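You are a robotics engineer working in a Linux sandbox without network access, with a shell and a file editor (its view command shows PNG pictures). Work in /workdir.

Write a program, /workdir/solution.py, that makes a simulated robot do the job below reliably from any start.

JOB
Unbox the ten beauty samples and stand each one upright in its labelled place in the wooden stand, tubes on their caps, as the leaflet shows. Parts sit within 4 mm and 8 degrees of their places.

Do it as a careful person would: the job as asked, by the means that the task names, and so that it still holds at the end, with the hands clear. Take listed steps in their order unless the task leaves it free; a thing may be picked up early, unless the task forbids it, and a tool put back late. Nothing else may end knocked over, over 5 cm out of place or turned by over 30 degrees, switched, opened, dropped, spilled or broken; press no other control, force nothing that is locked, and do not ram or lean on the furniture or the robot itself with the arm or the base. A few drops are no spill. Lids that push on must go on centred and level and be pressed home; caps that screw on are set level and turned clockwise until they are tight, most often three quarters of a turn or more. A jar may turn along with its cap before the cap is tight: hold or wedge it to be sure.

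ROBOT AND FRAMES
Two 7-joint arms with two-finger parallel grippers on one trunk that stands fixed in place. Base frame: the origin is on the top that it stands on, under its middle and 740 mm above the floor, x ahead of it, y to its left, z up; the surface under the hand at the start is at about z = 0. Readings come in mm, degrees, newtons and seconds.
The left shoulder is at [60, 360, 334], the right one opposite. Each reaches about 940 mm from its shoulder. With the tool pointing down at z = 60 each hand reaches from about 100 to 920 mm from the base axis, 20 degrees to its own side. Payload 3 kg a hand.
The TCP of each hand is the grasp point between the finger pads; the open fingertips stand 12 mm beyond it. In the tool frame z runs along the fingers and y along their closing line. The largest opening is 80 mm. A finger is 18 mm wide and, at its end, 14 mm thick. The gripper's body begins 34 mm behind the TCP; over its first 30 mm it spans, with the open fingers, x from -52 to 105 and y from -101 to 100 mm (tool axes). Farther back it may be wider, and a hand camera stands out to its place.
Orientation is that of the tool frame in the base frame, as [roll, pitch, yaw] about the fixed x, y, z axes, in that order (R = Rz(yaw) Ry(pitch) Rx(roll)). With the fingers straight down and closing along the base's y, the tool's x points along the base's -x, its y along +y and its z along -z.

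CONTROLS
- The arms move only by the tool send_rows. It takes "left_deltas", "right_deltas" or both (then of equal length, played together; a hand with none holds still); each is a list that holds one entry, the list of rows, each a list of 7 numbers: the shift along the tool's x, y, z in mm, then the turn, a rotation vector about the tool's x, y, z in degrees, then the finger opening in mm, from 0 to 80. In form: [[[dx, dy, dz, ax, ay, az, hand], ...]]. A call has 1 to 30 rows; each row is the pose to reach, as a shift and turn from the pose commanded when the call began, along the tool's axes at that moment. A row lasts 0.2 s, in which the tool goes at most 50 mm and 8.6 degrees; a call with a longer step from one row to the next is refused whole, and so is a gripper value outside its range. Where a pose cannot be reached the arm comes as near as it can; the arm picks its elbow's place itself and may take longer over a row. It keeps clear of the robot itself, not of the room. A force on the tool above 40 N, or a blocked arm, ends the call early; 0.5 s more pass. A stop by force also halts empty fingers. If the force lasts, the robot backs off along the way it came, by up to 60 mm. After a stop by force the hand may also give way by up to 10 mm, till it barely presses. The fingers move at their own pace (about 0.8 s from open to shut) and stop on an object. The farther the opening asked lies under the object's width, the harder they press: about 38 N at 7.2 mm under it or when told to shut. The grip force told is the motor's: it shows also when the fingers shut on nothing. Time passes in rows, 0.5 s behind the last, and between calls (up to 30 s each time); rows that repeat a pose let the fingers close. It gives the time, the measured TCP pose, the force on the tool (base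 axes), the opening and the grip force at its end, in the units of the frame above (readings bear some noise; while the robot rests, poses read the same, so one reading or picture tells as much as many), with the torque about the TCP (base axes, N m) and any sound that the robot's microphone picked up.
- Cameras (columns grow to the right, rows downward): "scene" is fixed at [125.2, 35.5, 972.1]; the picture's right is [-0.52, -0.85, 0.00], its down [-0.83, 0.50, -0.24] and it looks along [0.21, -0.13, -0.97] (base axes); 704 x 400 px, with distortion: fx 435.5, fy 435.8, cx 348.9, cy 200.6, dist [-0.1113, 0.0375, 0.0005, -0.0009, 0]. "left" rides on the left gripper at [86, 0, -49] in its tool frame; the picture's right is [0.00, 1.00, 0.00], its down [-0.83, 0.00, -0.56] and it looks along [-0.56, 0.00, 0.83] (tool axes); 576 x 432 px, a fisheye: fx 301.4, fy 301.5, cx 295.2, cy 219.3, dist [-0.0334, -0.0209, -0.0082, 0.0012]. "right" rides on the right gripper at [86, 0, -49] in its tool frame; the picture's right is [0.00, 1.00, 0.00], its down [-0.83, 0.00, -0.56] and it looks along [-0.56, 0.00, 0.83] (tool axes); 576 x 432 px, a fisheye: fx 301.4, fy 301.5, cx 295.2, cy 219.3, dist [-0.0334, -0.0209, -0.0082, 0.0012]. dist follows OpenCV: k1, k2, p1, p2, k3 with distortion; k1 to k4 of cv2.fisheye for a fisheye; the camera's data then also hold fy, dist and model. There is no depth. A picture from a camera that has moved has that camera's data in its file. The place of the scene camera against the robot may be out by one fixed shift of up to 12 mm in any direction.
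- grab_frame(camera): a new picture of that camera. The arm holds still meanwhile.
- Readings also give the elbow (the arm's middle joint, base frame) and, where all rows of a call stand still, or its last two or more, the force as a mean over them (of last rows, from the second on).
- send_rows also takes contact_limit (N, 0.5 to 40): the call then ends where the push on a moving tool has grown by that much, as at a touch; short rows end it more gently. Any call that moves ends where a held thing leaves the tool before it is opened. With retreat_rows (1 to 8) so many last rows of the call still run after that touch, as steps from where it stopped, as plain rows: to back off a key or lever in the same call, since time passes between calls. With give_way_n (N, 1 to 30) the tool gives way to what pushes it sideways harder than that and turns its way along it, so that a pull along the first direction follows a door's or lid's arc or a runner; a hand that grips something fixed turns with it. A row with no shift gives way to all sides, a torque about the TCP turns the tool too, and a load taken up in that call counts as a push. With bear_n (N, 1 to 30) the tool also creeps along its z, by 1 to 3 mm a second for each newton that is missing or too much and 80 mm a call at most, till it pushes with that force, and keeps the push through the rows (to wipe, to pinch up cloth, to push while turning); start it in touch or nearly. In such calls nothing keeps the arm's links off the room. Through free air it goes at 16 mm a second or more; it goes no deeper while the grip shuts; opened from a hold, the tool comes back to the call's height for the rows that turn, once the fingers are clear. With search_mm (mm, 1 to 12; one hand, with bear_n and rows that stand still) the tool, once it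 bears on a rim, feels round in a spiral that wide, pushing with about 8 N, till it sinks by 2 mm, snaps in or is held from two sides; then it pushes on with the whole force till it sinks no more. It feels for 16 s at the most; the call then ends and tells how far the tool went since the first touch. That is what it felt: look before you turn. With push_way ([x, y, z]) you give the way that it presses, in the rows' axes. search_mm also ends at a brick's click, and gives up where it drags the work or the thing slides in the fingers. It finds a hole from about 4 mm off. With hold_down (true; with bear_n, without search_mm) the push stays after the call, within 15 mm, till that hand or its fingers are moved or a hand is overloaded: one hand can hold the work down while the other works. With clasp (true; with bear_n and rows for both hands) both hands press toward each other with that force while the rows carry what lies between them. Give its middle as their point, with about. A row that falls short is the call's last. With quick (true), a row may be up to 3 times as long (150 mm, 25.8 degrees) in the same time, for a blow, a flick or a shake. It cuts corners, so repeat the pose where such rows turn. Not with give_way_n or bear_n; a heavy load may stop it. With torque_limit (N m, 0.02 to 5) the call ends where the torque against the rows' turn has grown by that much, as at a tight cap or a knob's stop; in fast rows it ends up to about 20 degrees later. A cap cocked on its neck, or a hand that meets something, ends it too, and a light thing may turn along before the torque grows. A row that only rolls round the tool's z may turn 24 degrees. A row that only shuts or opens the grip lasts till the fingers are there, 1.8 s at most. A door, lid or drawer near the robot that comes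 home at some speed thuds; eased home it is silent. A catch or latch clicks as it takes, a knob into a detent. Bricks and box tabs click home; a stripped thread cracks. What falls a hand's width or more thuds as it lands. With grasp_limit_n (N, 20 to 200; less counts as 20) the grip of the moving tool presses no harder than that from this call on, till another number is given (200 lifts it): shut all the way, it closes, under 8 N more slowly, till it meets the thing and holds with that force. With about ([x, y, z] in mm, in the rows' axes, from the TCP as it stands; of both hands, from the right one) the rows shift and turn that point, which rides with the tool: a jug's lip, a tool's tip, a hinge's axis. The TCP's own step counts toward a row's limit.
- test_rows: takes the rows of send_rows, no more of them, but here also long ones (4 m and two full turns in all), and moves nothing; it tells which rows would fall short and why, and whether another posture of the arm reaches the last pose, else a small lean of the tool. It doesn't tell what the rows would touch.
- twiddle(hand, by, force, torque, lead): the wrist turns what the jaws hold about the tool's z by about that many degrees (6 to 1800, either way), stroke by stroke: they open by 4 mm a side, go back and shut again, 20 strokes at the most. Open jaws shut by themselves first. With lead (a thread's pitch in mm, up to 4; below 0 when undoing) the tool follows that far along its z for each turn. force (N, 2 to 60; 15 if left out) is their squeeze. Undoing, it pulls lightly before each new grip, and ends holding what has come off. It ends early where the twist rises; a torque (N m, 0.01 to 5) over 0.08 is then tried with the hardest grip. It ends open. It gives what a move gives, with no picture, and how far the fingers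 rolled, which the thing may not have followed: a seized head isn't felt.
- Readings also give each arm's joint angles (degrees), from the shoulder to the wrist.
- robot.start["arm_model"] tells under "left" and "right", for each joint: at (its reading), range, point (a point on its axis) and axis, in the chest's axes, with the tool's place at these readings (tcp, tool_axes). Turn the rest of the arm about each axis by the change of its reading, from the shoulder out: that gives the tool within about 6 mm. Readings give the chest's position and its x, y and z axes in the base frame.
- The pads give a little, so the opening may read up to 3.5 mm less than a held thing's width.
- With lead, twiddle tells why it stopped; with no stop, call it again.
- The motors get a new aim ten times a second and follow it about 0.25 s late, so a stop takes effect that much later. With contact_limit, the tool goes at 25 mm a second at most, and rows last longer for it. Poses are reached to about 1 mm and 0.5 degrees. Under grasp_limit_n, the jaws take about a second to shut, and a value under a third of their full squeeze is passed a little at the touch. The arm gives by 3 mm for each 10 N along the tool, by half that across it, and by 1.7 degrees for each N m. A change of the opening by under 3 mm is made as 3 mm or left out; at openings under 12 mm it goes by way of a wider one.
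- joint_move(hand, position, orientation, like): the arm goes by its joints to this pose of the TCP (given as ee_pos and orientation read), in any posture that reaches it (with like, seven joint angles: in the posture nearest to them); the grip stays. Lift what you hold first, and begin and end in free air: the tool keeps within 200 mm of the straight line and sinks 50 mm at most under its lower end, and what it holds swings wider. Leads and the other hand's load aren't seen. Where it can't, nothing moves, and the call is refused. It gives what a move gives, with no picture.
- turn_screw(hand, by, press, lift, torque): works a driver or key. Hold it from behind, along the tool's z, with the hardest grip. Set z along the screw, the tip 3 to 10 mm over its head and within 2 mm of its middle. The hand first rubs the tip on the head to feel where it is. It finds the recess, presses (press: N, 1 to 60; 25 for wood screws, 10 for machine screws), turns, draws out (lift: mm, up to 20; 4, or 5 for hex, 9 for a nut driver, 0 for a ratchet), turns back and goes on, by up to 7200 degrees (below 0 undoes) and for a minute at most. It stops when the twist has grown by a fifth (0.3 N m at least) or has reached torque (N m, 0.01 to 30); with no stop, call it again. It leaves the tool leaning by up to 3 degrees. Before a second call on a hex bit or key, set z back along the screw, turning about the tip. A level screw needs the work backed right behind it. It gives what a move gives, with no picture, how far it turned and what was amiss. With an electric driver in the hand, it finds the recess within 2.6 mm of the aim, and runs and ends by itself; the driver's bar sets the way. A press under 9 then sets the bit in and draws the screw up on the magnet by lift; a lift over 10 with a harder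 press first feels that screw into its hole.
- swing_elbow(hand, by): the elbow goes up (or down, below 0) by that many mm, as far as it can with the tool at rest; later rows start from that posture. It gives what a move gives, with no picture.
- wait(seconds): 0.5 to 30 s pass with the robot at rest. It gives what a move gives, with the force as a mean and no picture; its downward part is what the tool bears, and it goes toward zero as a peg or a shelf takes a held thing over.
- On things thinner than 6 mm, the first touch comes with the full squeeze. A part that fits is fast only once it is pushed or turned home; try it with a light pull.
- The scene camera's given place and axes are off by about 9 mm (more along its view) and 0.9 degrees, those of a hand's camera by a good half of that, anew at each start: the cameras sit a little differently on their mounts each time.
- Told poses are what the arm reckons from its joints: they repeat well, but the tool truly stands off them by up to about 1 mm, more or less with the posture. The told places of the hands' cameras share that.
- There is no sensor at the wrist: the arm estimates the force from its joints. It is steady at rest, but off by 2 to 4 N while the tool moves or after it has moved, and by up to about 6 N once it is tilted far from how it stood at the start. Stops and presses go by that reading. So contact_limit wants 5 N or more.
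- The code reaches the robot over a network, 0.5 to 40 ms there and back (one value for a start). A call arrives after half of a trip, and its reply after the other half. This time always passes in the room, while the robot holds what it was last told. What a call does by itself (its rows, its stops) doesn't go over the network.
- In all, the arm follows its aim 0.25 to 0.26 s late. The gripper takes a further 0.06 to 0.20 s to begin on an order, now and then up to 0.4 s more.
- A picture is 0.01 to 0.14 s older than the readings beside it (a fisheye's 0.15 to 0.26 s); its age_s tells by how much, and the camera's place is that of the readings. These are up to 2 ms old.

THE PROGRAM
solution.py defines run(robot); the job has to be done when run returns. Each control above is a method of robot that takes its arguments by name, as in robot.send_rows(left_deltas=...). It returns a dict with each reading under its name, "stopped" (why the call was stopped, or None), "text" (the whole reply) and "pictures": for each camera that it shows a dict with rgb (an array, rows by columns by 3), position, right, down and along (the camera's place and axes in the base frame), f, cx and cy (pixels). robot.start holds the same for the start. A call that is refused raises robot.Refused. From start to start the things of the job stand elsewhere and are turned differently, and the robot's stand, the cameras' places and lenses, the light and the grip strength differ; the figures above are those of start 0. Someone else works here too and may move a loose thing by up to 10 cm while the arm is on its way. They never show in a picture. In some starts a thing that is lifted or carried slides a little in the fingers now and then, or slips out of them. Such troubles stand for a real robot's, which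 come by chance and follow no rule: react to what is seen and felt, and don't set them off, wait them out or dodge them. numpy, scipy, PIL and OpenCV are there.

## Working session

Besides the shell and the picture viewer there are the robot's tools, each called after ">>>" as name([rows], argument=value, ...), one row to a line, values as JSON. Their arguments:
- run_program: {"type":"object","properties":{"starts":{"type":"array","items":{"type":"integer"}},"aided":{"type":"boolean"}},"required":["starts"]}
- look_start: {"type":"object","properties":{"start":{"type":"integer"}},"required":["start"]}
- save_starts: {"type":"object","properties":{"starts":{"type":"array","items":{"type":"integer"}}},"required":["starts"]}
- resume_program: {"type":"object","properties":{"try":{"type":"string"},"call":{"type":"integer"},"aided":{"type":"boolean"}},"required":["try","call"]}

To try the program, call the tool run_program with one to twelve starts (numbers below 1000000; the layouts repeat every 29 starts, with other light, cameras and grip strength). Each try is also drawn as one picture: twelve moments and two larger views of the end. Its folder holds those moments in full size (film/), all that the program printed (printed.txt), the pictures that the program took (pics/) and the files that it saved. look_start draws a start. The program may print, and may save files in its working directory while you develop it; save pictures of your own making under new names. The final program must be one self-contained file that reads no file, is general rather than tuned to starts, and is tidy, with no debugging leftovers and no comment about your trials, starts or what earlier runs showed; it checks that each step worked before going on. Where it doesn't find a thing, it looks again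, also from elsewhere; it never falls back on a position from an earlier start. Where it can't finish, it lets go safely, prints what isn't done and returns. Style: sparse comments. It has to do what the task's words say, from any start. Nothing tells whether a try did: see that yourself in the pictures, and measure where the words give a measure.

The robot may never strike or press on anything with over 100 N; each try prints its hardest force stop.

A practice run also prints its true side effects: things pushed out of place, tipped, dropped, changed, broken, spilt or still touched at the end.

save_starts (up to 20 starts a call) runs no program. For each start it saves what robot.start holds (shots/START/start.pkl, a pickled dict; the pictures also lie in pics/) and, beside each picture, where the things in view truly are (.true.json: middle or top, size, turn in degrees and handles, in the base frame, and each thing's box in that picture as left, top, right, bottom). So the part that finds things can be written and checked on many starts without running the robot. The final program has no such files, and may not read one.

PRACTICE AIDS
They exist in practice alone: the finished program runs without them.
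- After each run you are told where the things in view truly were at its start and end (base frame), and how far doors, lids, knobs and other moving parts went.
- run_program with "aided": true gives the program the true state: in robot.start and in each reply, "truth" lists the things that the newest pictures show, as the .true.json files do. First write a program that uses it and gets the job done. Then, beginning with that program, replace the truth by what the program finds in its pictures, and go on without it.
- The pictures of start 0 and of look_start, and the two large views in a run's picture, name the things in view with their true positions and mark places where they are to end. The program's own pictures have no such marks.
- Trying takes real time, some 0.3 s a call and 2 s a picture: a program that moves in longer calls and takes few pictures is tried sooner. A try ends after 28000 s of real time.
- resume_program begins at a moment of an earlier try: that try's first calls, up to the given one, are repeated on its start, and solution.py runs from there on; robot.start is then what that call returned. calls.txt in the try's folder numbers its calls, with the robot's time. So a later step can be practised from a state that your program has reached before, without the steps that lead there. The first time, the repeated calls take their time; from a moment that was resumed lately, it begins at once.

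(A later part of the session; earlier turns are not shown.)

View /workdir/runs/014_start31/film.png

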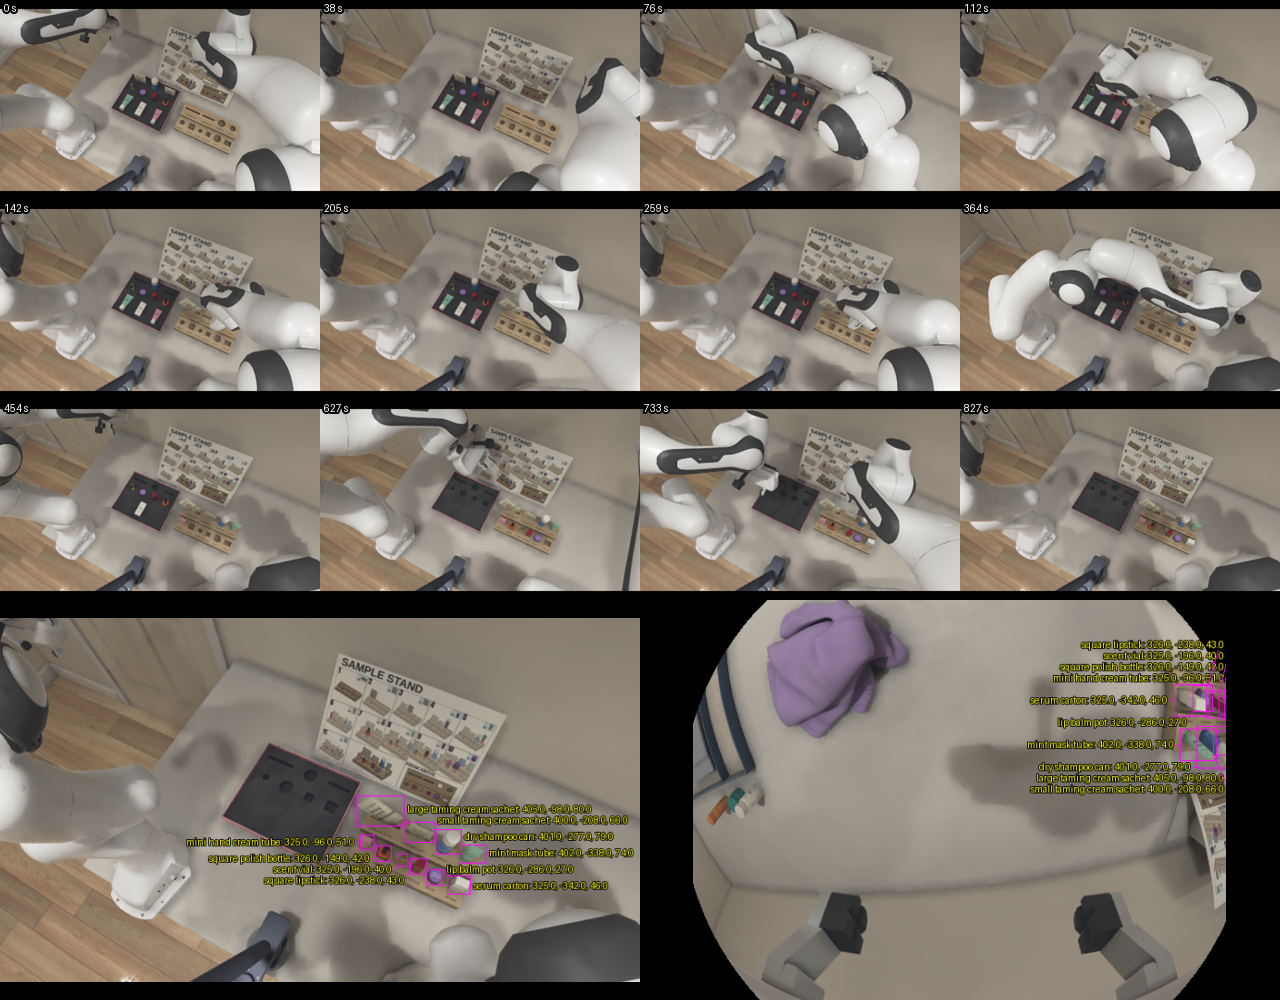

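```bash
cd /workdir; wc -l src/*.py; cat src/a_geometry.py src/b_things.py
```

```text
  199 src/a_geometry.py
  125 src/b_things.py
  197 src/c_arm.py
  273 src/d_vision.py
  343 src/e_plan.py
   90 src/f_moves.py
  274 src/g_watch.py
  189 src/h_job.py
 1690 total
"""Stands the ten beauty samples from the box in the wooden stand, in the leaflet's order.

Lengths are in mm, angles in degrees, poses are 4 x 4 matrices in the base frame.
"""
import heapq
import itertools
from collections import Counter, namedtuple
from contextlib import contextmanager, suppress
from functools import cache, cached_property

import cv2
import numpy as np
from scipy.spatial import ConvexHull
from scipy.spatial.transform import Rotation

X, Y, Z = 0, 1, 2
UP = np.array([0.0, 0.0, 1.0])


class Setback(Exception):
    """A step did not work out."""


class Surprise(Setback):
    """A thing is not where it was thought to be."""


# ---------------------------------------------------------------- geometry

def rot(axis, degrees):
    angle = np.radians(np.asarray(degrees, float))
    i, j = (axis + 1) % 3, (axis + 2) % 3
    matrix = np.zeros(angle.shape + (3, 3))
    matrix[..., axis, axis] = 1
    matrix[..., i, i] = matrix[..., j, j] = np.cos(angle)
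    matrix[..., j, i] = np.sin(angle)
    matrix[..., i, j] = -np.sin(angle)
    return matrix


def pose(place=(0, 0, 0), turn=np.eye(3)):
    place, turn = np.asarray(place, float), np.asarray(turn, float)
    frame = np.zeros(np.broadcast_shapes(place.shape[:-1], turn.shape[:-2]) + (4, 4))
    frame[..., :3, :3], frame[..., :3, 3], frame[..., 3, 3] = turn, place, 1
    return frame


def spun(axis, degrees):
    return pose(turn=rot(axis, degrees))


def inverse(frame):
    return np.linalg.inv(frame)


def carry(frame, points):
    return np.asarray(points, float) @ np.swapaxes(frame[..., :3, :3], -1, -2) + frame[..., None, :3, 3]


def times(matrices, vectors):
    return np.einsum('...ij,...j->...i', matrices, np.asarray(vectors, float))


def raised(frame, height):
    return pose(height * UP) @ frame


def from_step(step):
    """The pose that a shift and a rotation vector stand for."""
    step = np.asarray(step, float)
    return pose(step[..., :3], Rotation.from_rotvec(step[..., 3:], degrees=True).as_matrix())


def step_between(start, end):
    change = inverse(start) @ end
    return np.r_[change[:3, 3], Rotation.from_matrix(change[:3, :3]).as_rotvec(degrees=True)]


def size(vectors):
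    return np.linalg.norm(vectors, axis=-1)


def unit(vectors):
    return vectors / (size(vectors)[..., None] + 1e-12)


def tilt_of(frame):
    return np.degrees(np.arccos(np.clip(frame[2, 2], -1, 1)))


def grid(*axes):
    return np.stack(np.meshgrid(*axes, indexing='ij'), -1).reshape(-1, len(axes)).astype(float)


BEVELS = unit(np.delete(grid(*[(-1, 0, 1)] * 3), 13, 0))


class Hull:
    """A convex solid."""

    def __init__(self, corners, colour=None):
        self.corners, self.colour = np.asarray(corners, float), colour
        hull = ConvexHull(self.corners)
        self.faces, self.face_normals = self.corners[hull.simplices], hull.equations[:, :3]
        self.normals = np.unique(np.vstack([self.face_normals, BEVELS]).round(4), axis=0)
        self.extent = (self.corners @ self.normals.T).max(0)
        low, high = self.corners.min(0), self.corners.max(0)
        self.middle, self.half = (low + high) / 2, (high - low) / 2
        face, side = np.nonzero(hull.neighbors > np.arange(len(hull.neighbors))[:, None])
        flanks = self.face_normals[np.c_[face, hull.neighbors[face, side]]]
        bent = size(flanks[:, 0] - flanks[:, 1]) > 1e-3
        self.edges = self.faces[face[:, None], (side[:, None] + (1, 2)) % 3][bent]
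        self.flanks = flanks[bent]

    def distance(self, points):
        return (points @ self.normals.T - self.extent).max(-1)

    def hides(self, eye, points):
        """Whether the lines of sight from the eye to the points pass through the solid."""
        room = self.extent - 0.2 - self.normals @ eye
        rate = (points - eye) @ self.normals.T + 1e-9
        enter = np.where(rate < 0, room / rate, 0).max(-1)
        return np.maximum(enter, 0) < np.minimum(np.where(rate > 0, room / rate, 1).min(-1), 1)

    def seen_edges(self, eye):
        """(edges, whether each is part of the contour) of the contour and the creases that face the eye."""
        facing = times(self.flanks, eye - self.edges[:, 0]) > 0
        contour = facing[:, 0] != facing[:, 1]
        seen = contour | (facing[:, 0] & (size(self.flanks[:, 0] - self.flanks[:, 1]) > 1))
        return self.edges[seen], contour[seen]

    @cache
    def skin(self, spacing):
        """Points spread over the surface, and the normals there."""
        points, normals = [self.corners], [unit(self.corners - self.middle)]
        for face, normal in zip(self.faces, self.face_normals):
            shares = np.linspace(0, 1, int(2 * size(face - np.roll(face, 1, 0)).max() / spacing) + 2)
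            shares = grid(shares, shares)
            points.append(face[0] + shares[shares.sum(1) < 1.001] @ (face[1:] - face[0]))
            normals.append(np.tile(normal, (len(points[-1]), 1)))
        points, normals = np.vstack(points), np.vstack(normals)
        kept = np.unique(np.round(points / spacing), axis=0, return_index=True)[1]
        return points[kept], normals[kept]


def block(x, y, z, colour=None):
    return Hull(grid(x, y, z), colour)


def circle(sides):
    angles = np.arange(sides) * 2 * np.pi / sides
    return np.c_[np.cos(angles), np.sin(angles)] / np.cos(np.pi / sides) ** 0.67


SQUARE = np.array([(1, 1), (-1, 1), (-1, -1), (1, -1)])
ROUNDED_SQUARE = np.vstack([SQUARE * corner for corner in ((1, 0.72), (0.915, 0.915), (0.72, 1))])


def lofted(colour, shape, *sections):
    """A solid through sections (z, half depth, half width) of the shape."""
    return Hull(np.vstack([np.c_[shape * half, np.full(len(shape), z)] for z, *half in sections]), colour)


def barrel(colour, low, high, diameter, upper_diameter=None):
    foot, top = diameter / 2, (upper_diameter or diameter) / 2
    return lofted(colour, circle(24), (low, foot, foot), (high, top, top))


def placed(frame, hulls):
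    return [(frame, hull) for hull in hulls]


def hidden(eye, points, solids):
    found, sights = np.zeros(len(points), bool), unit(points - eye)
    for frame, hull in solids:
        turn, place = frame[:3, :3], frame[:3, 3]
        toward = turn @ hull.middle + place - eye
        near = np.flatnonzero(~found & (size(np.cross(sights, toward)) < size(hull.half)))
        if len(near):
            found[near] = hull.hides((eye - place) @ turn, (points[near] - place) @ turn)
    return found


def clearance(points, radii, solids, enough=40.0):
    """The least gap between balls and placed solids, counted up to enough."""
    gap = enough
    if solids:
        radii = np.broadcast_to(radii, len(points))
        low, high = points.min(0) - radii.max(), points.max(0) + radii.max()
        for frame, hull in solids:
            turn, place = frame[:3, :3], frame[:3, 3]
            middle, half = turn @ hull.middle + place, abs(turn) @ hull.half + max(gap, 0)
            if (middle + half > low).all() and (middle - half < high).all():
                near = np.flatnonzero(abs(points[:, Z] - middle[Z]) - radii < half[Z])
                for axis in (X, Y):
                    near = near[abs(points[near, axis] - middle[axis]) - radii[near] < half[axis]]
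                if len(near):
                    gap = min(gap, (hull.distance((points[near] - place) @ turn) - radii[near]).min())
    return gap


# ---------------------------------------------------------------- the things
# A thing's frame is at the middle of its foot, with z up and its label facing -x.

Hole = namedtuple('Hole', 'x y top depth width round')
HOLE_DEPTH = 20
FOAM_TOP, POCKET_FLOOR = 24, 4
SACHET_LEAN = pose((1.3, 0, 0), rot(Y, 2.5))
ANY_WAY, BOTH_WAYS, BY_FACES = range(0, 360, 5), (0, 90, 180, 270), (90, 270)


class Thing:
    """symmetry: the turn about z that leaves its shape alone; marks: (colour, edges, directions away from it)."""

    def __init__(self, name, hulls, symmetry=360, marks=()):
        self.name, self.hulls, self.symmetry, self.marks = name, hulls, symmetry, marks
        self.pose = self.last_pose = None
        self.corners = np.vstack([hull.corners for hull in hulls])
        self.girth = 2 * np.ptp(self.corners, axis=0).sum()
        self.length = self.corners[:, Z].max()
        self.rests = [pose()]

    def solids(self):
        return [] if self.pose is None else placed(self.pose, self.hulls)

    def middle(self, at):
        return carry(at, [self.length / 2 * UP])[..., 0, :]

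    def forget(self):
        if self.pose is not None:
            self.pose, self.last_pose = None, self.pose


class Sample(Thing):
    """packed: its pose in the box; ways, heights: where the fingers can hold it from above."""

    def __init__(self, name, hulls, hole, packed, symmetry, ways, heights):
        super().__init__(name, hulls, symmetry)
        self.hole, self.packed, self.ways, self.heights = hole, packed, ways, heights
        self.skin = np.vstack([hull.skin(4)[0] for hull in hulls])
        self.thin = self.corners[:, X].max() < 5
        self.seat = pose((hole.x, hole.y, hole.top - HOLE_DEPTH)) @ (SACHET_LEAN if self.thin else pose())
        turns = [pose(), spun(Y, max(90, tilt_of(packed)))]
        if symmetry == 180 and not self.thin:
            turns.append(spun(Y, 90) @ spun(Z, 90))
        if symmetry == 10 or len(hulls) == 1:
            turns.append(spun(Y, 180))
        self.foot_hold = 11 if len(hulls) > 1 else 26
        self.reversible = len({hull.colour for hull in hulls}) == 1
        self.rests = [raised(turn, -carry(turn, self.corners)[:, Z].min()) for turn in turns]
        self.done = False
        self.failures = Counter()

    def twins(self, at):
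        """The poses in which it fills the same space."""
        ends = [at, at @ pose(self.length * UP, rot(X, 180))][:1 + self.reversible]
        return [end @ spun(Z, turn) for end in ends for turn in range(0, 360, self.symmetry)]


def sachet(width, thickness, length):
    pillow = [(0.05, 0.15), (0.2, 0.68), (0.35, 0.95), (0.5, 1), (0.65, 0.95), (0.8, 0.68), (0.95, 0.15)]
    return [block((-0.4, 0.4), (-width / 2, width / 2), (0, length), 'cream'),
            lofted('cream', circle(12), *[(z * length, t * thickness / 2, width / 2 - 4) for z, t in pillow])]


def tube(colour, diameter, cap, width, length):
    radius = diameter / 2
    belly = np.array([(cap, radius, radius), (length, 0.5, width / 2)]).T @ (0.68, 0.32) + (0, 0.2, 0.45)
    return [barrel('white', 0.5, cap, diameter),
            lofted(colour, circle(24), (cap, radius, radius), belly, (length, 0.5, width / 2))]


def make_samples():
    def pocket(x, y):
        return pose((x, y, POCKET_FLOOR))

    def lying(x, y, z, tilt):
        return pose((x, y, z), rot(Y, tilt))

    return [
        Sample('large sachet', sachet(75, 8, 100), Hole(45, 98.5, 46, 9.6, 80, False),
               pocket(90, 85), 180, BY_FACES, (88, 92, 96)),
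        Sample('small sachet', sachet(60, 6, 80), Hole(45, 12, 46, 8.6, 65, False),
               pocket(90, -95), 180, BY_FACES, (70, 74, 78)),
        Sample('shampoo can', [barrel('blue', 1, 76, 35.2), barrel('white', 76, 106, 34.6)],
               Hole(46.4, -58.4, 46, 38, 38, True), pocket(88, -8), 10, ANY_WAY, (92, 98)),
        Sample('mask tube', tube('mint', 27.2, 21.5, 41.2, 95), Hole(46.5, -118.7, 46, 30, 30, True),
               lying(-108, 90, 40.5, 99), 180, BOTH_WAYS, (76, 82, 88)),
        Sample('hand cream', tube('pink', 22.2, 20, 33.3, 85), Hole(-30, 123.5, 28, 25, 25, True),
               lying(-104, -88, 38.5, 99), 180, BOTH_WAYS, (68, 74, 80)),
        Sample('nail polish', [lofted('orange', ROUNDED_SQUARE, (0, 14, 14), (34, 14, 14), (36, 13, 13)),
                               barrel('black', 36, 68, 15.2, 13.8)],
               Hole(-30, 71.1, 28, 31, 31, False), pocket(28, -100), 90, ANY_WAY, (58, 62, 66)),
        Sample('scent vial', [barrel('yellow', 0, 44, 17.2), barrel('gold', 44, 64, 16)],
               Hole(-30, 24, 28, 20, 20, True), pocket(30, 100), 10, ANY_WAY, (56, 60, 64)),
        Sample('lipstick', [block((-10, 10), (-10, 10), (0, 28), 'gold'), block((-10, 10), (-10, 10), (28, 70), 'red')],
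               Hole(-30, -18.1, 28, 23, 23, False), pocket(28, -35), 90, BOTH_WAYS, (60, 64, 68, 71)),
        Sample('lip balm', [barrel('purple', 0.3, 38, 34.2)], Hole(-30, -67.4, 28, 37, 37, True),
               pocket(28, 35), 10, ANY_WAY, (36, 39, 42)),
        Sample('serum carton', [block((-10, 10), (-16, 16), (0, 75), 'white')], Hole(-30, -122.6, 28, 23, 35, False),
               lying(-100.5, 0, 34, 90), 180, BOTH_WAYS, (62, 67, 72)),
    ]


def rim(hole):
    shape = circle(32) if hole.round else SQUARE
    corners = np.c_[shape * (hole.depth / 2, hole.width / 2) + (hole.x, hole.y), np.full(len(shape), hole.top)]
    edges = np.stack([corners, np.roll(corners, -1, 0)], 1)
    return 'wood', edges, unit(np.cross(UP, edges[:, 1] - edges[:, 0]))


STAND = [block((-75, 0), (-150, 150), (0, 28), 'wood'), block((0, 75), (-150, 150), (0, 46), 'wood')]
BOX_HALF, BOX_TOP = (128, 145), 34
BOX = ([block((-125, 125), (-142, 142), (0, FOAM_TOP), 'dark')]
       + [block((x - 1.5, x + 1.5), (-145, 145), (0, BOX_TOP), 'rose') for x in (-126.5, 126.5)]
       + [block((-128, 128), (y - 1.5, y + 1.5), (0, BOX_TOP), 'rose') for y in (-143.5, 143.5)])
LEAFLET = [block((0, 150), (-450, 450), (0, 300))]
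LEAFLET_LEAN = 27
WALL = [block((0, 300), (-1500, 1500), (0, 1500))]
ROOM = placed(pose(), [block((-300, 1500), (-1500, 1500), (-100, 0)),
                       block((-150, 55), (-50, 65), (0, 200)), block((-300, 10), (-30, 45), (200, 700))])
TOPMOST = 135
UNEXPLORED = placed(pose(), [block((100, 800), (-900, 900), (0, TOPMOST))])
FAR_SIDE = placed(pose(), [block((480, 800), (-900, 900), (0, 270)), block((670, 970), (-1500, 1500), (0, 1500))])
```

```bash
cd /workdir; cat src/c_arm.py src/d_vision.py
```

```text
# ---------------------------------------------------------------- the arms

DOWN = np.diag([-1.0, 1.0, -1.0])
FINGERTIP = 12
CAMERA_PLACE, CAMERA_DIP = np.array([86.0, 0.0, -49.0]), 55.8
FINGER = np.array([(x, y, z) for x in (-9, 9) for y, z in ((0, 12), (14, 12), (27, -24), (27, -34), (0, -8), (8, -34))])
FINGERS = {side: Hull(FINGER * (1, side, 1)) for side in (-1, 1)}
PALM = [lofted(None, SQUARE, (-34, 21, 102), (-60, 24, 102), (-100, 31, 102)),
        block((-52, -25), (-17, 17), (-78, -37)),
        block((76, 113), (-17, 17), (-78, -38)),
        block((25, 90), (-8, 8), (-105, -65)),
        block((-28, 28), (-98, 98), (-140, -100)),
        lofted(None, circle(12), (-100, 47, 47), (-190, 47, 47))]
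FINGER_SKIN = FINGERS[1].skin(4)[0]
PALM_SKIN = np.vstack([hull.skin(spacing)[0] for hull, spacing in zip(PALM, (9, 8, 9, 14, 22, 22))])
LINK_RADII = np.r_[80, 76, 76, 70, 62, np.full(17, 58)]
FOREARM = np.array([(0, 0, -330), (0, 0, -265), (0, 30, -205), (0, 60, -140), (0, 68, -70), (0, 70, 0), (0, 0, 0)])


def hand_solids(tool, opening):
    return placed(tool, PALM) + [(tool @ pose((0, side * opening / 2, 0)), FINGERS[side]) for side in FINGERS]


def hand_balls(tool, opening):
    finger = FINGER_SKIN + (0, opening / 2, 0)
    points = np.vstack([finger, finger * (1, -1, 1), PALM_SKIN])
    return carry(tool, points), np.r_[np.zeros(2 * len(finger)), np.full(len(PALM_SKIN), 2.0)]


def gaps_to_links(points, links):
    return (size(points[:, None] - links) - LINK_RADII[:len(links)]).min(1)


class Arm:
    UPPER, FORE, WRIST = np.array([82.5, 0, 316]), np.array([-82.5, 0, 384]), np.array([-88.0, 0, 207])

    def __init__(self, robot, name):
        self.robot, self.name = robot, name
        model = robot.start['arm_model'][name]
        self.limits = np.array(model['range'])
        self.shoulder = np.array(model['point'][0]) + robot.start['chest position']
        self.side = 1 if name == 'left' else -1
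        self.signs = np.where(np.arange(7) % 2, 1, -self.side)
        self.read(robot.start)
        self.aim, self.asked = self.tool, min(80.0, self.opening)
        self.held = self.hold = self.grey = None
        camera = robot.start['pictures'][name]
        axes = Rotation.from_matrix(np.transpose([camera[key] for key in ('right', 'down', 'along')])).as_matrix()
        self.mount = pose(CAMERA_PLACE, self.tool[:3, :3].T @ axes)

    def read(self, reply):
        def value(key):
            return np.array(reply[f'{self.name}_{key}'], float)

        self.tool = pose(value('ee_pos'), Rotation.from_euler('xyz', value('orientation'), degrees=True).as_matrix())
        self.joints, self.force = value('joint angles'), value('force')
        self.opening, self.squeeze = float(value('opening')), float(value('grip_force'))

    def chain(self, joints):
        turns = list(itertools.accumulate(
            (rot(Y if i % 2 else Z, angle) for i, angle in enumerate(joints * self.signs)), np.matmul))
        elbow = self.shoulder + turns[2] @ self.UPPER
        wrist = elbow + turns[3] @ self.FORE
        return turns, elbow, wrist, pose(wrist + turns[5] @ self.WRIST, turns[6])

    def tool_at(self, joints):
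        return self.chain(joints)[3]

    def links(self, joints):
        """Middles of balls that cover the links; the first 12 are the column and the upper arm."""
        turns, elbow, wrist, tool = self.chain(joints)
        return np.vstack([self.shoulder * (1, 1, 0) + (15, 0, 10),
                          np.linspace(self.shoulder * (1, 1, 0.25), self.shoulder, 5),
                          self.shoulder + np.outer((-70, 70), turns[1][:, Y]),
                          self.shoulder + np.outer((75, 145, 215), turns[2][:, Z]),
                          elbow - turns[2] @ (45, 0, 55),
                          elbow + np.outer((-55, 55), turns[3][:, Y]),
                          carry(pose(wrist, turns[4]), FOREARM * (1, -self.side, 1)),
                          carry(tool, [(0, 0, -215)])])

    def margin(self, joints):
        return np.minimum(joints - self.limits[:, 0], self.limits[:, 1] - joints)

    def postures(self, tool):
        """Joint angles that reach the pose, for a range of angles of the last joint."""
        last = np.arange(self.limits[6, 0] + 4, self.limits[6, 1] - 3, 2.5) * self.signs[6]
        hand = tool[:3, :3] @ rot(Z, -last)
        span = tool[:3, 3] - times(hand, self.WRIST) - self.shoulder
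        upper, fore = size(self.UPPER), size(self.FORE)
        straight = np.arcsin(self.UPPER[X] / upper) - np.arcsin(self.FORE[X] / fore)
        found = []
        with np.errstate(invalid='ignore', divide='ignore'):
            bend = np.degrees(straight + np.arccos((size(span) ** 2 - upper ** 2 - fore ** 2) / (2 * upper * fore)))
            in_fore = times(rot(Y, -bend), self.UPPER) + self.FORE
            in_hand = times(np.swapaxes(hand, 1, 2), span)
            for flip in (1, -1):
                nod = (flip * np.arccos(in_fore[:, Z] / np.hypot(in_hand[:, X], in_hand[:, Z]))
                       - np.arctan2(in_hand[:, X], in_hand[:, Z]))
                nod = (np.degrees(nod) + 107) % 360 - 107
                across = times(rot(Y, nod), in_hand) / in_fore[:, :1]
                roll = np.degrees(np.arctan2(-across[:, Y], across[:, X]))
                arm = hand @ rot(Y, -nod) @ rot(Z, -roll) @ rot(Y, -bend)
                for back in (1, -1):
                    first = np.degrees([np.arctan2(back * arm[:, 1, 2], back * arm[:, 0, 2]),
                                        back * np.arccos(np.clip(arm[:, 2, 2], -1, 1)),
                                        np.arctan2(back * arm[:, 2, 1], -back * arm[:, 2, 0])])
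                    found.append(np.c_[first.T, bend, roll, nod, last] * self.signs)
        found = np.vstack(found)
        return found[(self.margin(found).min(-1) > 4) & (abs(found[:, 4]) < 125)]

    def strain(self, joints):
        """How awkward postures are: near a joint's end, stretched out, or with the elbow to the side."""
        tight = np.maximum(0, 1 - self.margin(joints) / (25, 20, 25, 15, 25, 20, 14))
        stretched = np.maximum(0, 1 - (joints[..., 3] - 27) / 35)
        twisted = (joints[..., [0, 2, 4]] / (130, 70, 90)) ** 2
        leant_back = np.maximum(0, -joints[..., 1] - 50) / 15
        return 10 * (tight ** 2).sum(-1) + 10 * stretched ** 2 + twisted.sum(-1) + leant_back ** 2

    def follow(self, tools):
        """(strain, postures) for passing smoothly through the poses, or None."""
        costs = trails = None
        for tool in tools:
            found = self.postures(tool)
            if not len(found):
                return None
            strain = self.strain(found) / len(tools)
            kept = np.argsort(strain)[:60]
            found, strain = found[kept], strain[kept]
            if trails is None:
                costs, trails = strain, found[:, None]
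            else:
                total = costs + (size(found[:, None] - trails[:, -1]) / 45) ** 4
                costs = total.min(1) + strain
                trails = np.concatenate([trails[total.argmin(1)], found[:, None]], 1)
        return costs.min(), trails[costs.argmin()]

    def balls(self, joints, opening, load=None):
        """Balls that cover the hand and its load, given as (sample, hold)."""
        tool = self.tool_at(joints)
        points, radii = hand_balls(tool, opening)
        if load:
            sample, hold = load
            points = np.vstack([points, carry(tool @ inverse(hold), sample.skin[::3])])
            radii = np.r_[radii, np.full(len(points) - len(radii), 2.0)]
        return points, radii

    def load(self):
        return (self.held, self.hold) if self.held else None

    def solids(self):
        return hand_solids(self.tool, self.opening)

    def rows(self, goals, openings=None, **limits):
        """Moves through the poses, one row each; tells whether the last one was reached."""
        openings = openings or [self.asked] * len(goals)
        rows = [[*map(float, step_between(self.aim, goal)), float(opening)] for goal, opening in zip(goals, openings)]
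        reply = self.robot.send_rows(**{f'{self.name}_deltas': [rows]}, **limits)
        self.read(reply)
        self.asked = openings[-1]
        miss = step_between(goals[-1], self.tool)
        reached = not reply['stopped'] and size(miss[:3]) < 4 and size(miss[3:]) < 3
        self.aim = goals[-1] if reached else self.tool
        return reached

    def line(self, start, goal, pace):
        step = step_between(start, goal)
        count = int(np.clip(np.ceil(max(size(step[:3]) / pace, size(step[3:]) / 6)), 1, 24))
        return list(start @ from_step(np.outer(np.arange(1, count + 1) / count, step)))

    def glide(self, goal, pace=30, opening=None, **limits):
        goals = self.line(self.aim, goal, pace) + [goal]
        return self.rows(goals, None if opening is None else [opening] * len(goals), **limits)

    def trimmed(self, goal):
        """The goal, with half of what the motors now leave over taken out."""
        return pose((self.aim[:3, 3] - self.tool[:3, 3]) / 2) @ goal

    def set_fingers(self, opening):
        self.rows([self.aim], [opening])

    def swing(self, joints, splits=3):
        """Goes to the posture by the joints, in shorter pieces where that is refused; tells whether it got there."""
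        goal = self.tool_at(joints)
        angles = Rotation.from_matrix(goal[:3, :3]).as_euler('xyz', degrees=True)
        try:
            reply = self.robot.joint_move(hand=self.name, position=goal[:3, 3].tolist(), orientation=angles.tolist(),
                                          like=joints.tolist())
        except self.robot.Refused:
            if abs(joints - self.joints).max() < 15:
                return self.glide(goal)
            return splits > 0 and self.swing((self.joints + joints) / 2, splits - 1) and self.swing(joints, splits - 1)
        self.read(reply)
        reached = not reply['stopped'] and size(self.tool[:3, 3] - goal[:3, 3]) < 6
        self.aim = goal if reached else self.tool
        return reached


# ---------------------------------------------------------------- fitting shapes to pictures

Outline = namedtuple('Outline', 'points along outward contour colours')
Patch = namedtuple('Patch', 'points colours')
Match = namedtuple('Match', 'steps edges colour spill seen pose', defaults=(None,))
DIRECTIONS = 8

# A tint is (log red/green, log blue/green); light is the log of the brightness against the table's.
Colour = namedtuple('Colour', 'pale full tolerance darkest brightest')
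COLOURS = {
    'cream': Colour((0.02, -0.06), (0.05, -0.13), 0.045, -1.1, 0.3),
    'blue': Colour((-0.13, 0.19), (-0.45, 0.42), 0.08, -2, 0.3),
    'pink': Colour((0.2, 0.02), (0.3, 0.12), 0.08, -1.2, 0.5),
    'rose': Colour((0.14, 0.06), (0.3, 0.07), 0.07, -1.3, 0.5),
    'orange': Colour((0.28, -0.06), (0.62, -0.3), 0.11, -1.5, 0.4),
    'red': Colour((0.38, 0.08), (1.0, 0.2), 0.12, -2, 0.2),
    'gold': Colour((0.07, -0.11), (0.22, -0.4), 0.09, -1.5, 0.8),
    'yellow': Colour((0.05, -0.17), (0.11, -0.46), 0.06, -1.3, 0.5),
    'mint': Colour((-0.14, -0.07), (-0.28, -0.09), 0.055, -1.2, 0.5),
    'purple': Colour((0.09, 0.24), (0.19, 0.46), 0.07, -1.6, 0.3),
    'wood': Colour((0.08, -0.1), (0.13, -0.18), 0.05, -1.1, 0.2),
    'white': Colour((0, 0), (0, 0.02), 0.07, -0.9, 2),
    'bright': Colour((0, 0), (0, 0.02), 0.08, 0.35, 2),
    'dark': Colour((-0.02, 0.08), (-0.04, 0.12), 0.06, -2, -0.5),
    'black': Colour((0, 0.04), (0, 0.1), 0.09, -3, -0.6),
}


def spread_along(edges, spacing):
    """Points at even spacing on a set of edges, and the edge that each lies on."""
    ends = np.cumsum(size(edges[:, 1] - edges[:, 0]))
    at = np.arange(spacing / 2, ends[-1], spacing)
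    index = np.searchsorted(ends, at)
    return edges[index, 1] - unit(edges[index, 1] - edges[index, 0]) * (ends[index] - at)[:, None], index


def outline_of(thing, eye, spacing):
    """The thing's edges as seen from the eye, all in its own frame; outward leads away from the named colour."""
    parts = []
    for hull in thing.hulls:
        edges, contour = hull.seen_edges(eye)
        points, index = spread_along(edges, spacing)
        along = unit(edges[index, 1] - edges[index, 0])
        outward = unit(np.cross(along, points - eye))
        outward *= np.sign((outward * (points - hull.middle)).sum(1))[:, None]
        parts.append((points, along, outward, contour[index], np.full(len(points), hull.colour)))
    for colour, edges, outward in thing.marks:
        points, index = spread_along(edges, spacing / 2)
        parts.append((points, unit(edges[index, 1] - edges[index, 0]), outward[index],
                      np.ones(len(points), bool), np.full(len(points), colour)))
    return Outline(*map(np.concatenate, zip(*parts)))


def mean(values):
    return values.sum(-1) / max(values.shape[-1], 1)


def chosen(record, kept):
    return type(record)(*(field[kept] for field in record))


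def tint_and_light(image):
    logs = np.log(image + 6)
    return logs[..., ::2] - logs[..., 1:2], logs.mean(-1)


def grey_of(image):
    """The tint and light of the bright grey parts of a picture of the table."""
    tint, light = tint_and_light(image[20:300:3, 60:-60:3])
    bright = tint[light > np.percentile(light, 60)]
    warmth = bright[:, 0] - bright[:, 1]
    return np.median(bright[warmth <= np.percentile(warmth, 40)], 0), np.percentile(light, 80)


class View:
    """A picture of a hand's camera, with the things that stood in front of others when it was taken."""

    def __init__(self, arm, picture, blockers):
        self.arm, self.tool, self.opening, self.blockers = arm, arm.tool, arm.opening, blockers
        self.focal, self.centre = np.array([picture['f'], picture['fy']]), np.array([picture['cx'], picture['cy']])
        self.warp = np.r_[picture['dist'][::-1], 1]
        self.image = cv2.GaussianBlur(picture['rgb'].astype(np.float32), (0, 0), 0.7)
        self.last_pixel = np.array(self.image.shape[1::-1]) - 1
        arm.grey = arm.grey or grey_of(self.image)
        self.tint, self.light = (found - grey for found, grey in zip(tint_and_light(self.image), arm.grey))
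        self.shares = {}

    @property
    def camera(self):
        return self.tool @ self.arm.mount

    def project(self, points):
        """Pixels of points in the camera's frame."""
        aside = np.hypot(points[..., X], points[..., Y]) + 1e-6
        angle = np.minimum(np.arctan2(aside, points[..., Z]), 1.3)
        return points[..., :2] * (angle * np.polyval(self.warp, angle ** 2) / aside)[..., None] * self.focal + self.centre

    def shows(self, pixels, border=5):
        return ((pixels > border) & (pixels < self.last_pixel - border)).all(-1) & (size(pixels - self.centre) < 288 - border)

    def index(self, pixels):
        whole = np.clip(pixels + 0.5, 0, self.last_pixel).astype(int)
        return whole[..., 1], whole[..., 0]

    def sample(self, image, pixels):
        return cv2.remap(image, pixels.astype(np.float32), None, cv2.INTER_CUBIC)

    @cached_property
    def mixed(self):
        """Brightness and two colour differences, weighted so that shadows count for less than colours."""
        return self.image @ np.float32([[0.33, 0.9, 0.45], [0.33, -0.9, 0.45], [0.33, 0, -0.9]])

    @cached_property
    def grain(self):
        return np.median(size(self.mixed - cv2.GaussianBlur(self.mixed, (0, 0), 1.5))[60:300, 100:-100])

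    def firmness(self, slope, brightness):
        """0 to 1: how far a slope stands out from the grain and from soft shading."""
        return slope ** 2 / (slope ** 2 + (0.9 * self.grain + 0.012 * brightness) ** 2 + 0.1)

    @cached_property
    def edge_distances(self):
        """For each direction, the distance of every pixel from the nearest edge across that direction."""
        smooth = cv2.GaussianBlur(self.mixed, (0, 0), 0.8)
        slopes = np.stack([cv2.Sobel(smooth, -1, *order, scale=1 / 8) for order in ((1, 0), (0, 1))], -1)
        slope = np.take_along_axis(slopes, size(slopes).argmax(2)[..., None, None], 2)[:, :, 0]
        scaled = (slope * 40 / (0.5 * self.grain + 0.012 * smooth[..., :1] + 0.25)).clip(-9000, 9000).astype(np.int16)
        edges = cv2.Canny(scaled[..., 0].copy(), scaled[..., 1].copy(), 35, 70, L2gradient=True) > 0
        direction = np.arctan2(slope[..., 1], slope[..., 0]) / np.pi * DIRECTIONS
        return np.array([cv2.distanceTransform(np.uint8(~edges | (abs((direction - k + 4) % DIRECTIONS - 4) > 1)), cv2.DIST_L2, 3)
                         for k in range(DIRECTIONS)])

    def likeness(self, colours, pixels):
        """0 to 1: how well the pixels (last axis: one for each of the colours) show them."""
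        found = np.zeros(pixels.shape[:-1], np.float32)
        for colour in set(colours):
            found[..., colours == colour] = self.share(colour)[self.index(pixels[..., colours == colour, :])]
        return found

    def share(self, name):
        if name not in self.shares:
            colour = COLOURS[name]
            way = np.subtract(colour.full, colour.pale, dtype=np.float32)
            tint = self.tint - np.float32(colour.pale)
            off = size(tint - (tint @ way / (way @ way)).clip(0, 1)[..., None] * way) / colour.tolerance
            beyond = (self.light - self.light.clip(colour.darkest, colour.brightest)) / 0.2
            self.shares[name] = np.exp(-off ** 2 - beyond ** 2).astype(np.float16)
        return self.shares[name]


class Sighting:
    """A thing in a view; frame(steps) gives its pose in the camera's frame for the unknown steps."""

    def __init__(self, view, thing, frame, blockers):
        self.view, self.thing, self.frame, self.blockers = view, thing, frame, blockers

    def pixels(self, points, steps):
        return self.view.project(carry(self.frame(steps), points))

    def visible(self, points, steps):
        frame = self.frame(steps)
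        kept = self.view.shows(self.pixels(points, steps)) & ~hidden(inverse(frame)[:3, 3], points, placed(pose(), self.thing.hulls))
        camera = self.view.camera
        kept[kept] = ~hidden(camera[:3, 3], carry(camera @ frame, points[kept]), self.blockers)
        return kept

    def outline(self, steps, count):
        """About that many points of the visible outline, and the picture's directions across it."""
        eye = inverse(self.frame(steps))[:3, 3]
        outline = outline_of(self.thing, eye, max(self.thing.girth / count, size(eye) / 200))
        outline = chosen(outline, self.visible(outline.points, steps))
        here, along, outward = (self.pixels(outline.points + 0.1 * shift, steps) for shift in (0, outline.along, outline.outward))
        across = unit((along - here)[:, ::-1] * (1, -1))
        return outline, across * np.sign((across * (outward - here)).sum(1))[:, None]

    def patches(self, steps, count):
        """Points well inside the thing's parts, and points just outside them, with the parts' colours."""
        eye = inverse(self.frame(steps))[:3, 3]
        inner = []
        for hull in self.thing.hulls:
            points, normals = hull.skin(self.thing.girth / 70)
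            kept = (normals * unit(eye - points)).sum(1) > 0.15
            inner.append((points[kept], np.full(kept.sum(), hull.colour)))
        inner = Patch(*map(np.concatenate, zip(*inner)))
        inner = chosen(inner, self.visible(inner.points, steps))
        outline = self.outline(steps, count)[0]
        outer = Patch(outline.points + outline.outward * self.thing.girth / 90, outline.colours)
        clear = ~hidden(eye, eye + 2 * (outer.points - eye), placed(pose(), self.thing.hulls))
        return chosen(inner, slice(None, None, len(inner.points) // count + 1)), chosen(outer, clear & outline.contour)

    def rough_scores(self, steps, trials, slack):
        """How well the picture bears out each of the trials near steps, and the weight of that."""
        outline, across = self.outline(steps, 70)
        inner, outer = self.patches(steps, 50)
        if len(across) < 6 or len(inner.points) < 3:
            return 0, 0
        frames = self.frame(trials)
        edge, inside, outside = (self.view.project(carry(frames, part.points)) for part in (outline, inner, outer))
        direction = np.round(np.arctan2(across[:, 1], across[:, 0]) / np.pi * DIRECTIONS).astype(int) % DIRECTIONS
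        near = np.exp(-(self.view.edge_distances[(direction, *self.view.index(edge))] / slack) ** 2)
        colour = (self.view.likeness(inner.colours, inside) * self.view.shows(inside)).mean(1)
        spill = mean(self.view.likeness(outer.colours, outside))
        return np.average(near, 1, 0.4 + 0.6 * outline.contour) + colour * (1 - 0.7 * spill), len(across)

    def edges_across(self, steps, reach):
        """For points of the outline: pixels moved per unknown, and the offsets and weights of the edges nearby."""
        outline, across = self.outline(steps, 240)
        if len(across) < 4:
            return np.zeros((0, len(steps))), np.zeros((0, 3)), np.zeros((0, 3)), outline
        here = self.pixels(outline.points, steps)
        moved = self.pixels(outline.points, steps + 0.01 * np.eye(len(steps)))
        rates = ((moved - here) * across).sum(-1).T / 0.01
        offsets = np.arange(-reach - 3, reach + 3.1, 0.5)
        line = here[:, None] + offsets[:, None] * across[:, None]
        beside = across[:, None, ::-1] * (1, -1)
        profile = sum(self.view.sample(self.view.mixed, line + shift * beside) for shift in (-1.5, 0, 1.5)) / 3
        slope = size(profile[:, 6:-4] - profile[:, 4:-6])
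        before, peak, after = slope[:, :-2], slope[:, 1:-1], slope[:, 2:]
        offsets = offsets[6:-6] + 0.25 * ((after - before) / (2 * peak - before - after + 1e-6)).clip(-1, 1)
        weights = (peak >= before) * (peak > after) * self.view.firmness(peak, profile[:, 6:-6, 0])
        weights *= (peak / (peak.max(1, keepdims=True) + 1e-6)) ** 0.3
        # Print makes thin lines; a true edge parts two areas, with the thing's colour on the inner side.
        weights *= (size(profile[:, 12:] - profile[:, :-12]) / (2 * peak + 1e-6)).clip(0.25, 1)
        weights *= 0.4 + 0.6 * self.view.likeness(outline.colours, line[:, 1:-11].swapaxes(0, 1)).T
        best = np.argsort(-weights, 1)[:, :3]
        return rates, np.take_along_axis(offsets, best, 1), np.take_along_axis(weights, best, 1), outline


class Fit:
    """Finds the steps that bring the sightings onto their pictures; spread is how far off each may be."""

    def __init__(self, sightings, spread):
        self.sightings, self.spread = sightings, np.asarray(spread, float) + 1e-3
        self.random = np.random.default_rng(0)

    def rough(self, start, scatter=None, rounds=4, count=300):
        """(score, steps) by ever narrower random trials."""
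        steps, shape = np.array(start, float), np.diag(self.spread if scatter is None else scatter)
        for slack in np.geomspace(6, 2, rounds):
            trials = steps + np.r_[np.zeros((1, len(steps))), self.random.normal(size=(count, len(steps)))] @ shape
            scores, weights = zip(*(sighting.rough_scores(steps, trials, slack) for sighting in self.sightings))
            if not sum(weights):
                return 0, steps
            scores = sum(score * weight for score, weight in zip(scores, weights)) / sum(weights)
            scores = scores - 0.02 * np.log1p(size(trials / self.spread) ** 2)
            order = np.argsort(-scores)[:count // 20]
            steps = trials[order[0]]
            shape = np.linalg.cholesky(np.cov(trials[order].T) + 0.1 * shape.T @ shape + 1e-9 * np.eye(len(steps))).T
        return scores[order[0]], steps

    def fine(self, steps, reaches=(4, 3, 2.5)):
        """Settles the outlines on the edges nearby."""
        for reach in reaches:
            found = [sighting.edges_across(steps, reach) for sighting in self.sightings]
            rates, offsets, weights = (np.concatenate(parts) for parts in list(zip(*found))[:3])
            contour = np.concatenate([part[3].contour[:len(part[0])] for part in found])
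            change = np.zeros(len(steps))
            for slack in np.geomspace(reach / 1.7, reach / 4, 8):
                misses = offsets - (rates @ change)[:, None]
                pulls = weights * np.exp(-0.5 * (misses / slack) ** 2)
                shares = pulls / (pulls.sum(1, keepdims=True) + 0.15) * (0.5 + 0.5 * contour)[:, None] * 0.25 / slack ** 2
                prior = 1 / self.spread ** 2
                information = rates.T * shares.sum(1) @ rates + np.diag(prior)
                change += np.linalg.solve(information, rates.T @ (shares * misses).sum(1) - prior * (steps + change))
            steps = steps + change
        self.covariance = np.linalg.inv(information)
        near = (weights * np.exp(-0.5 * misses ** 2)).max(1, initial=0)[contour]
        likeness = [[sighting.view.likeness(patch.colours, sighting.pixels(patch.points, steps))
                     for patch in sighting.patches(steps, 80)] for sighting in self.sightings]
        colour, spill = (mean(np.concatenate(part)) for part in zip(*likeness))
        return Match(steps, mean(np.minimum(near * 2, 1)), colour, spill, len(near))
```

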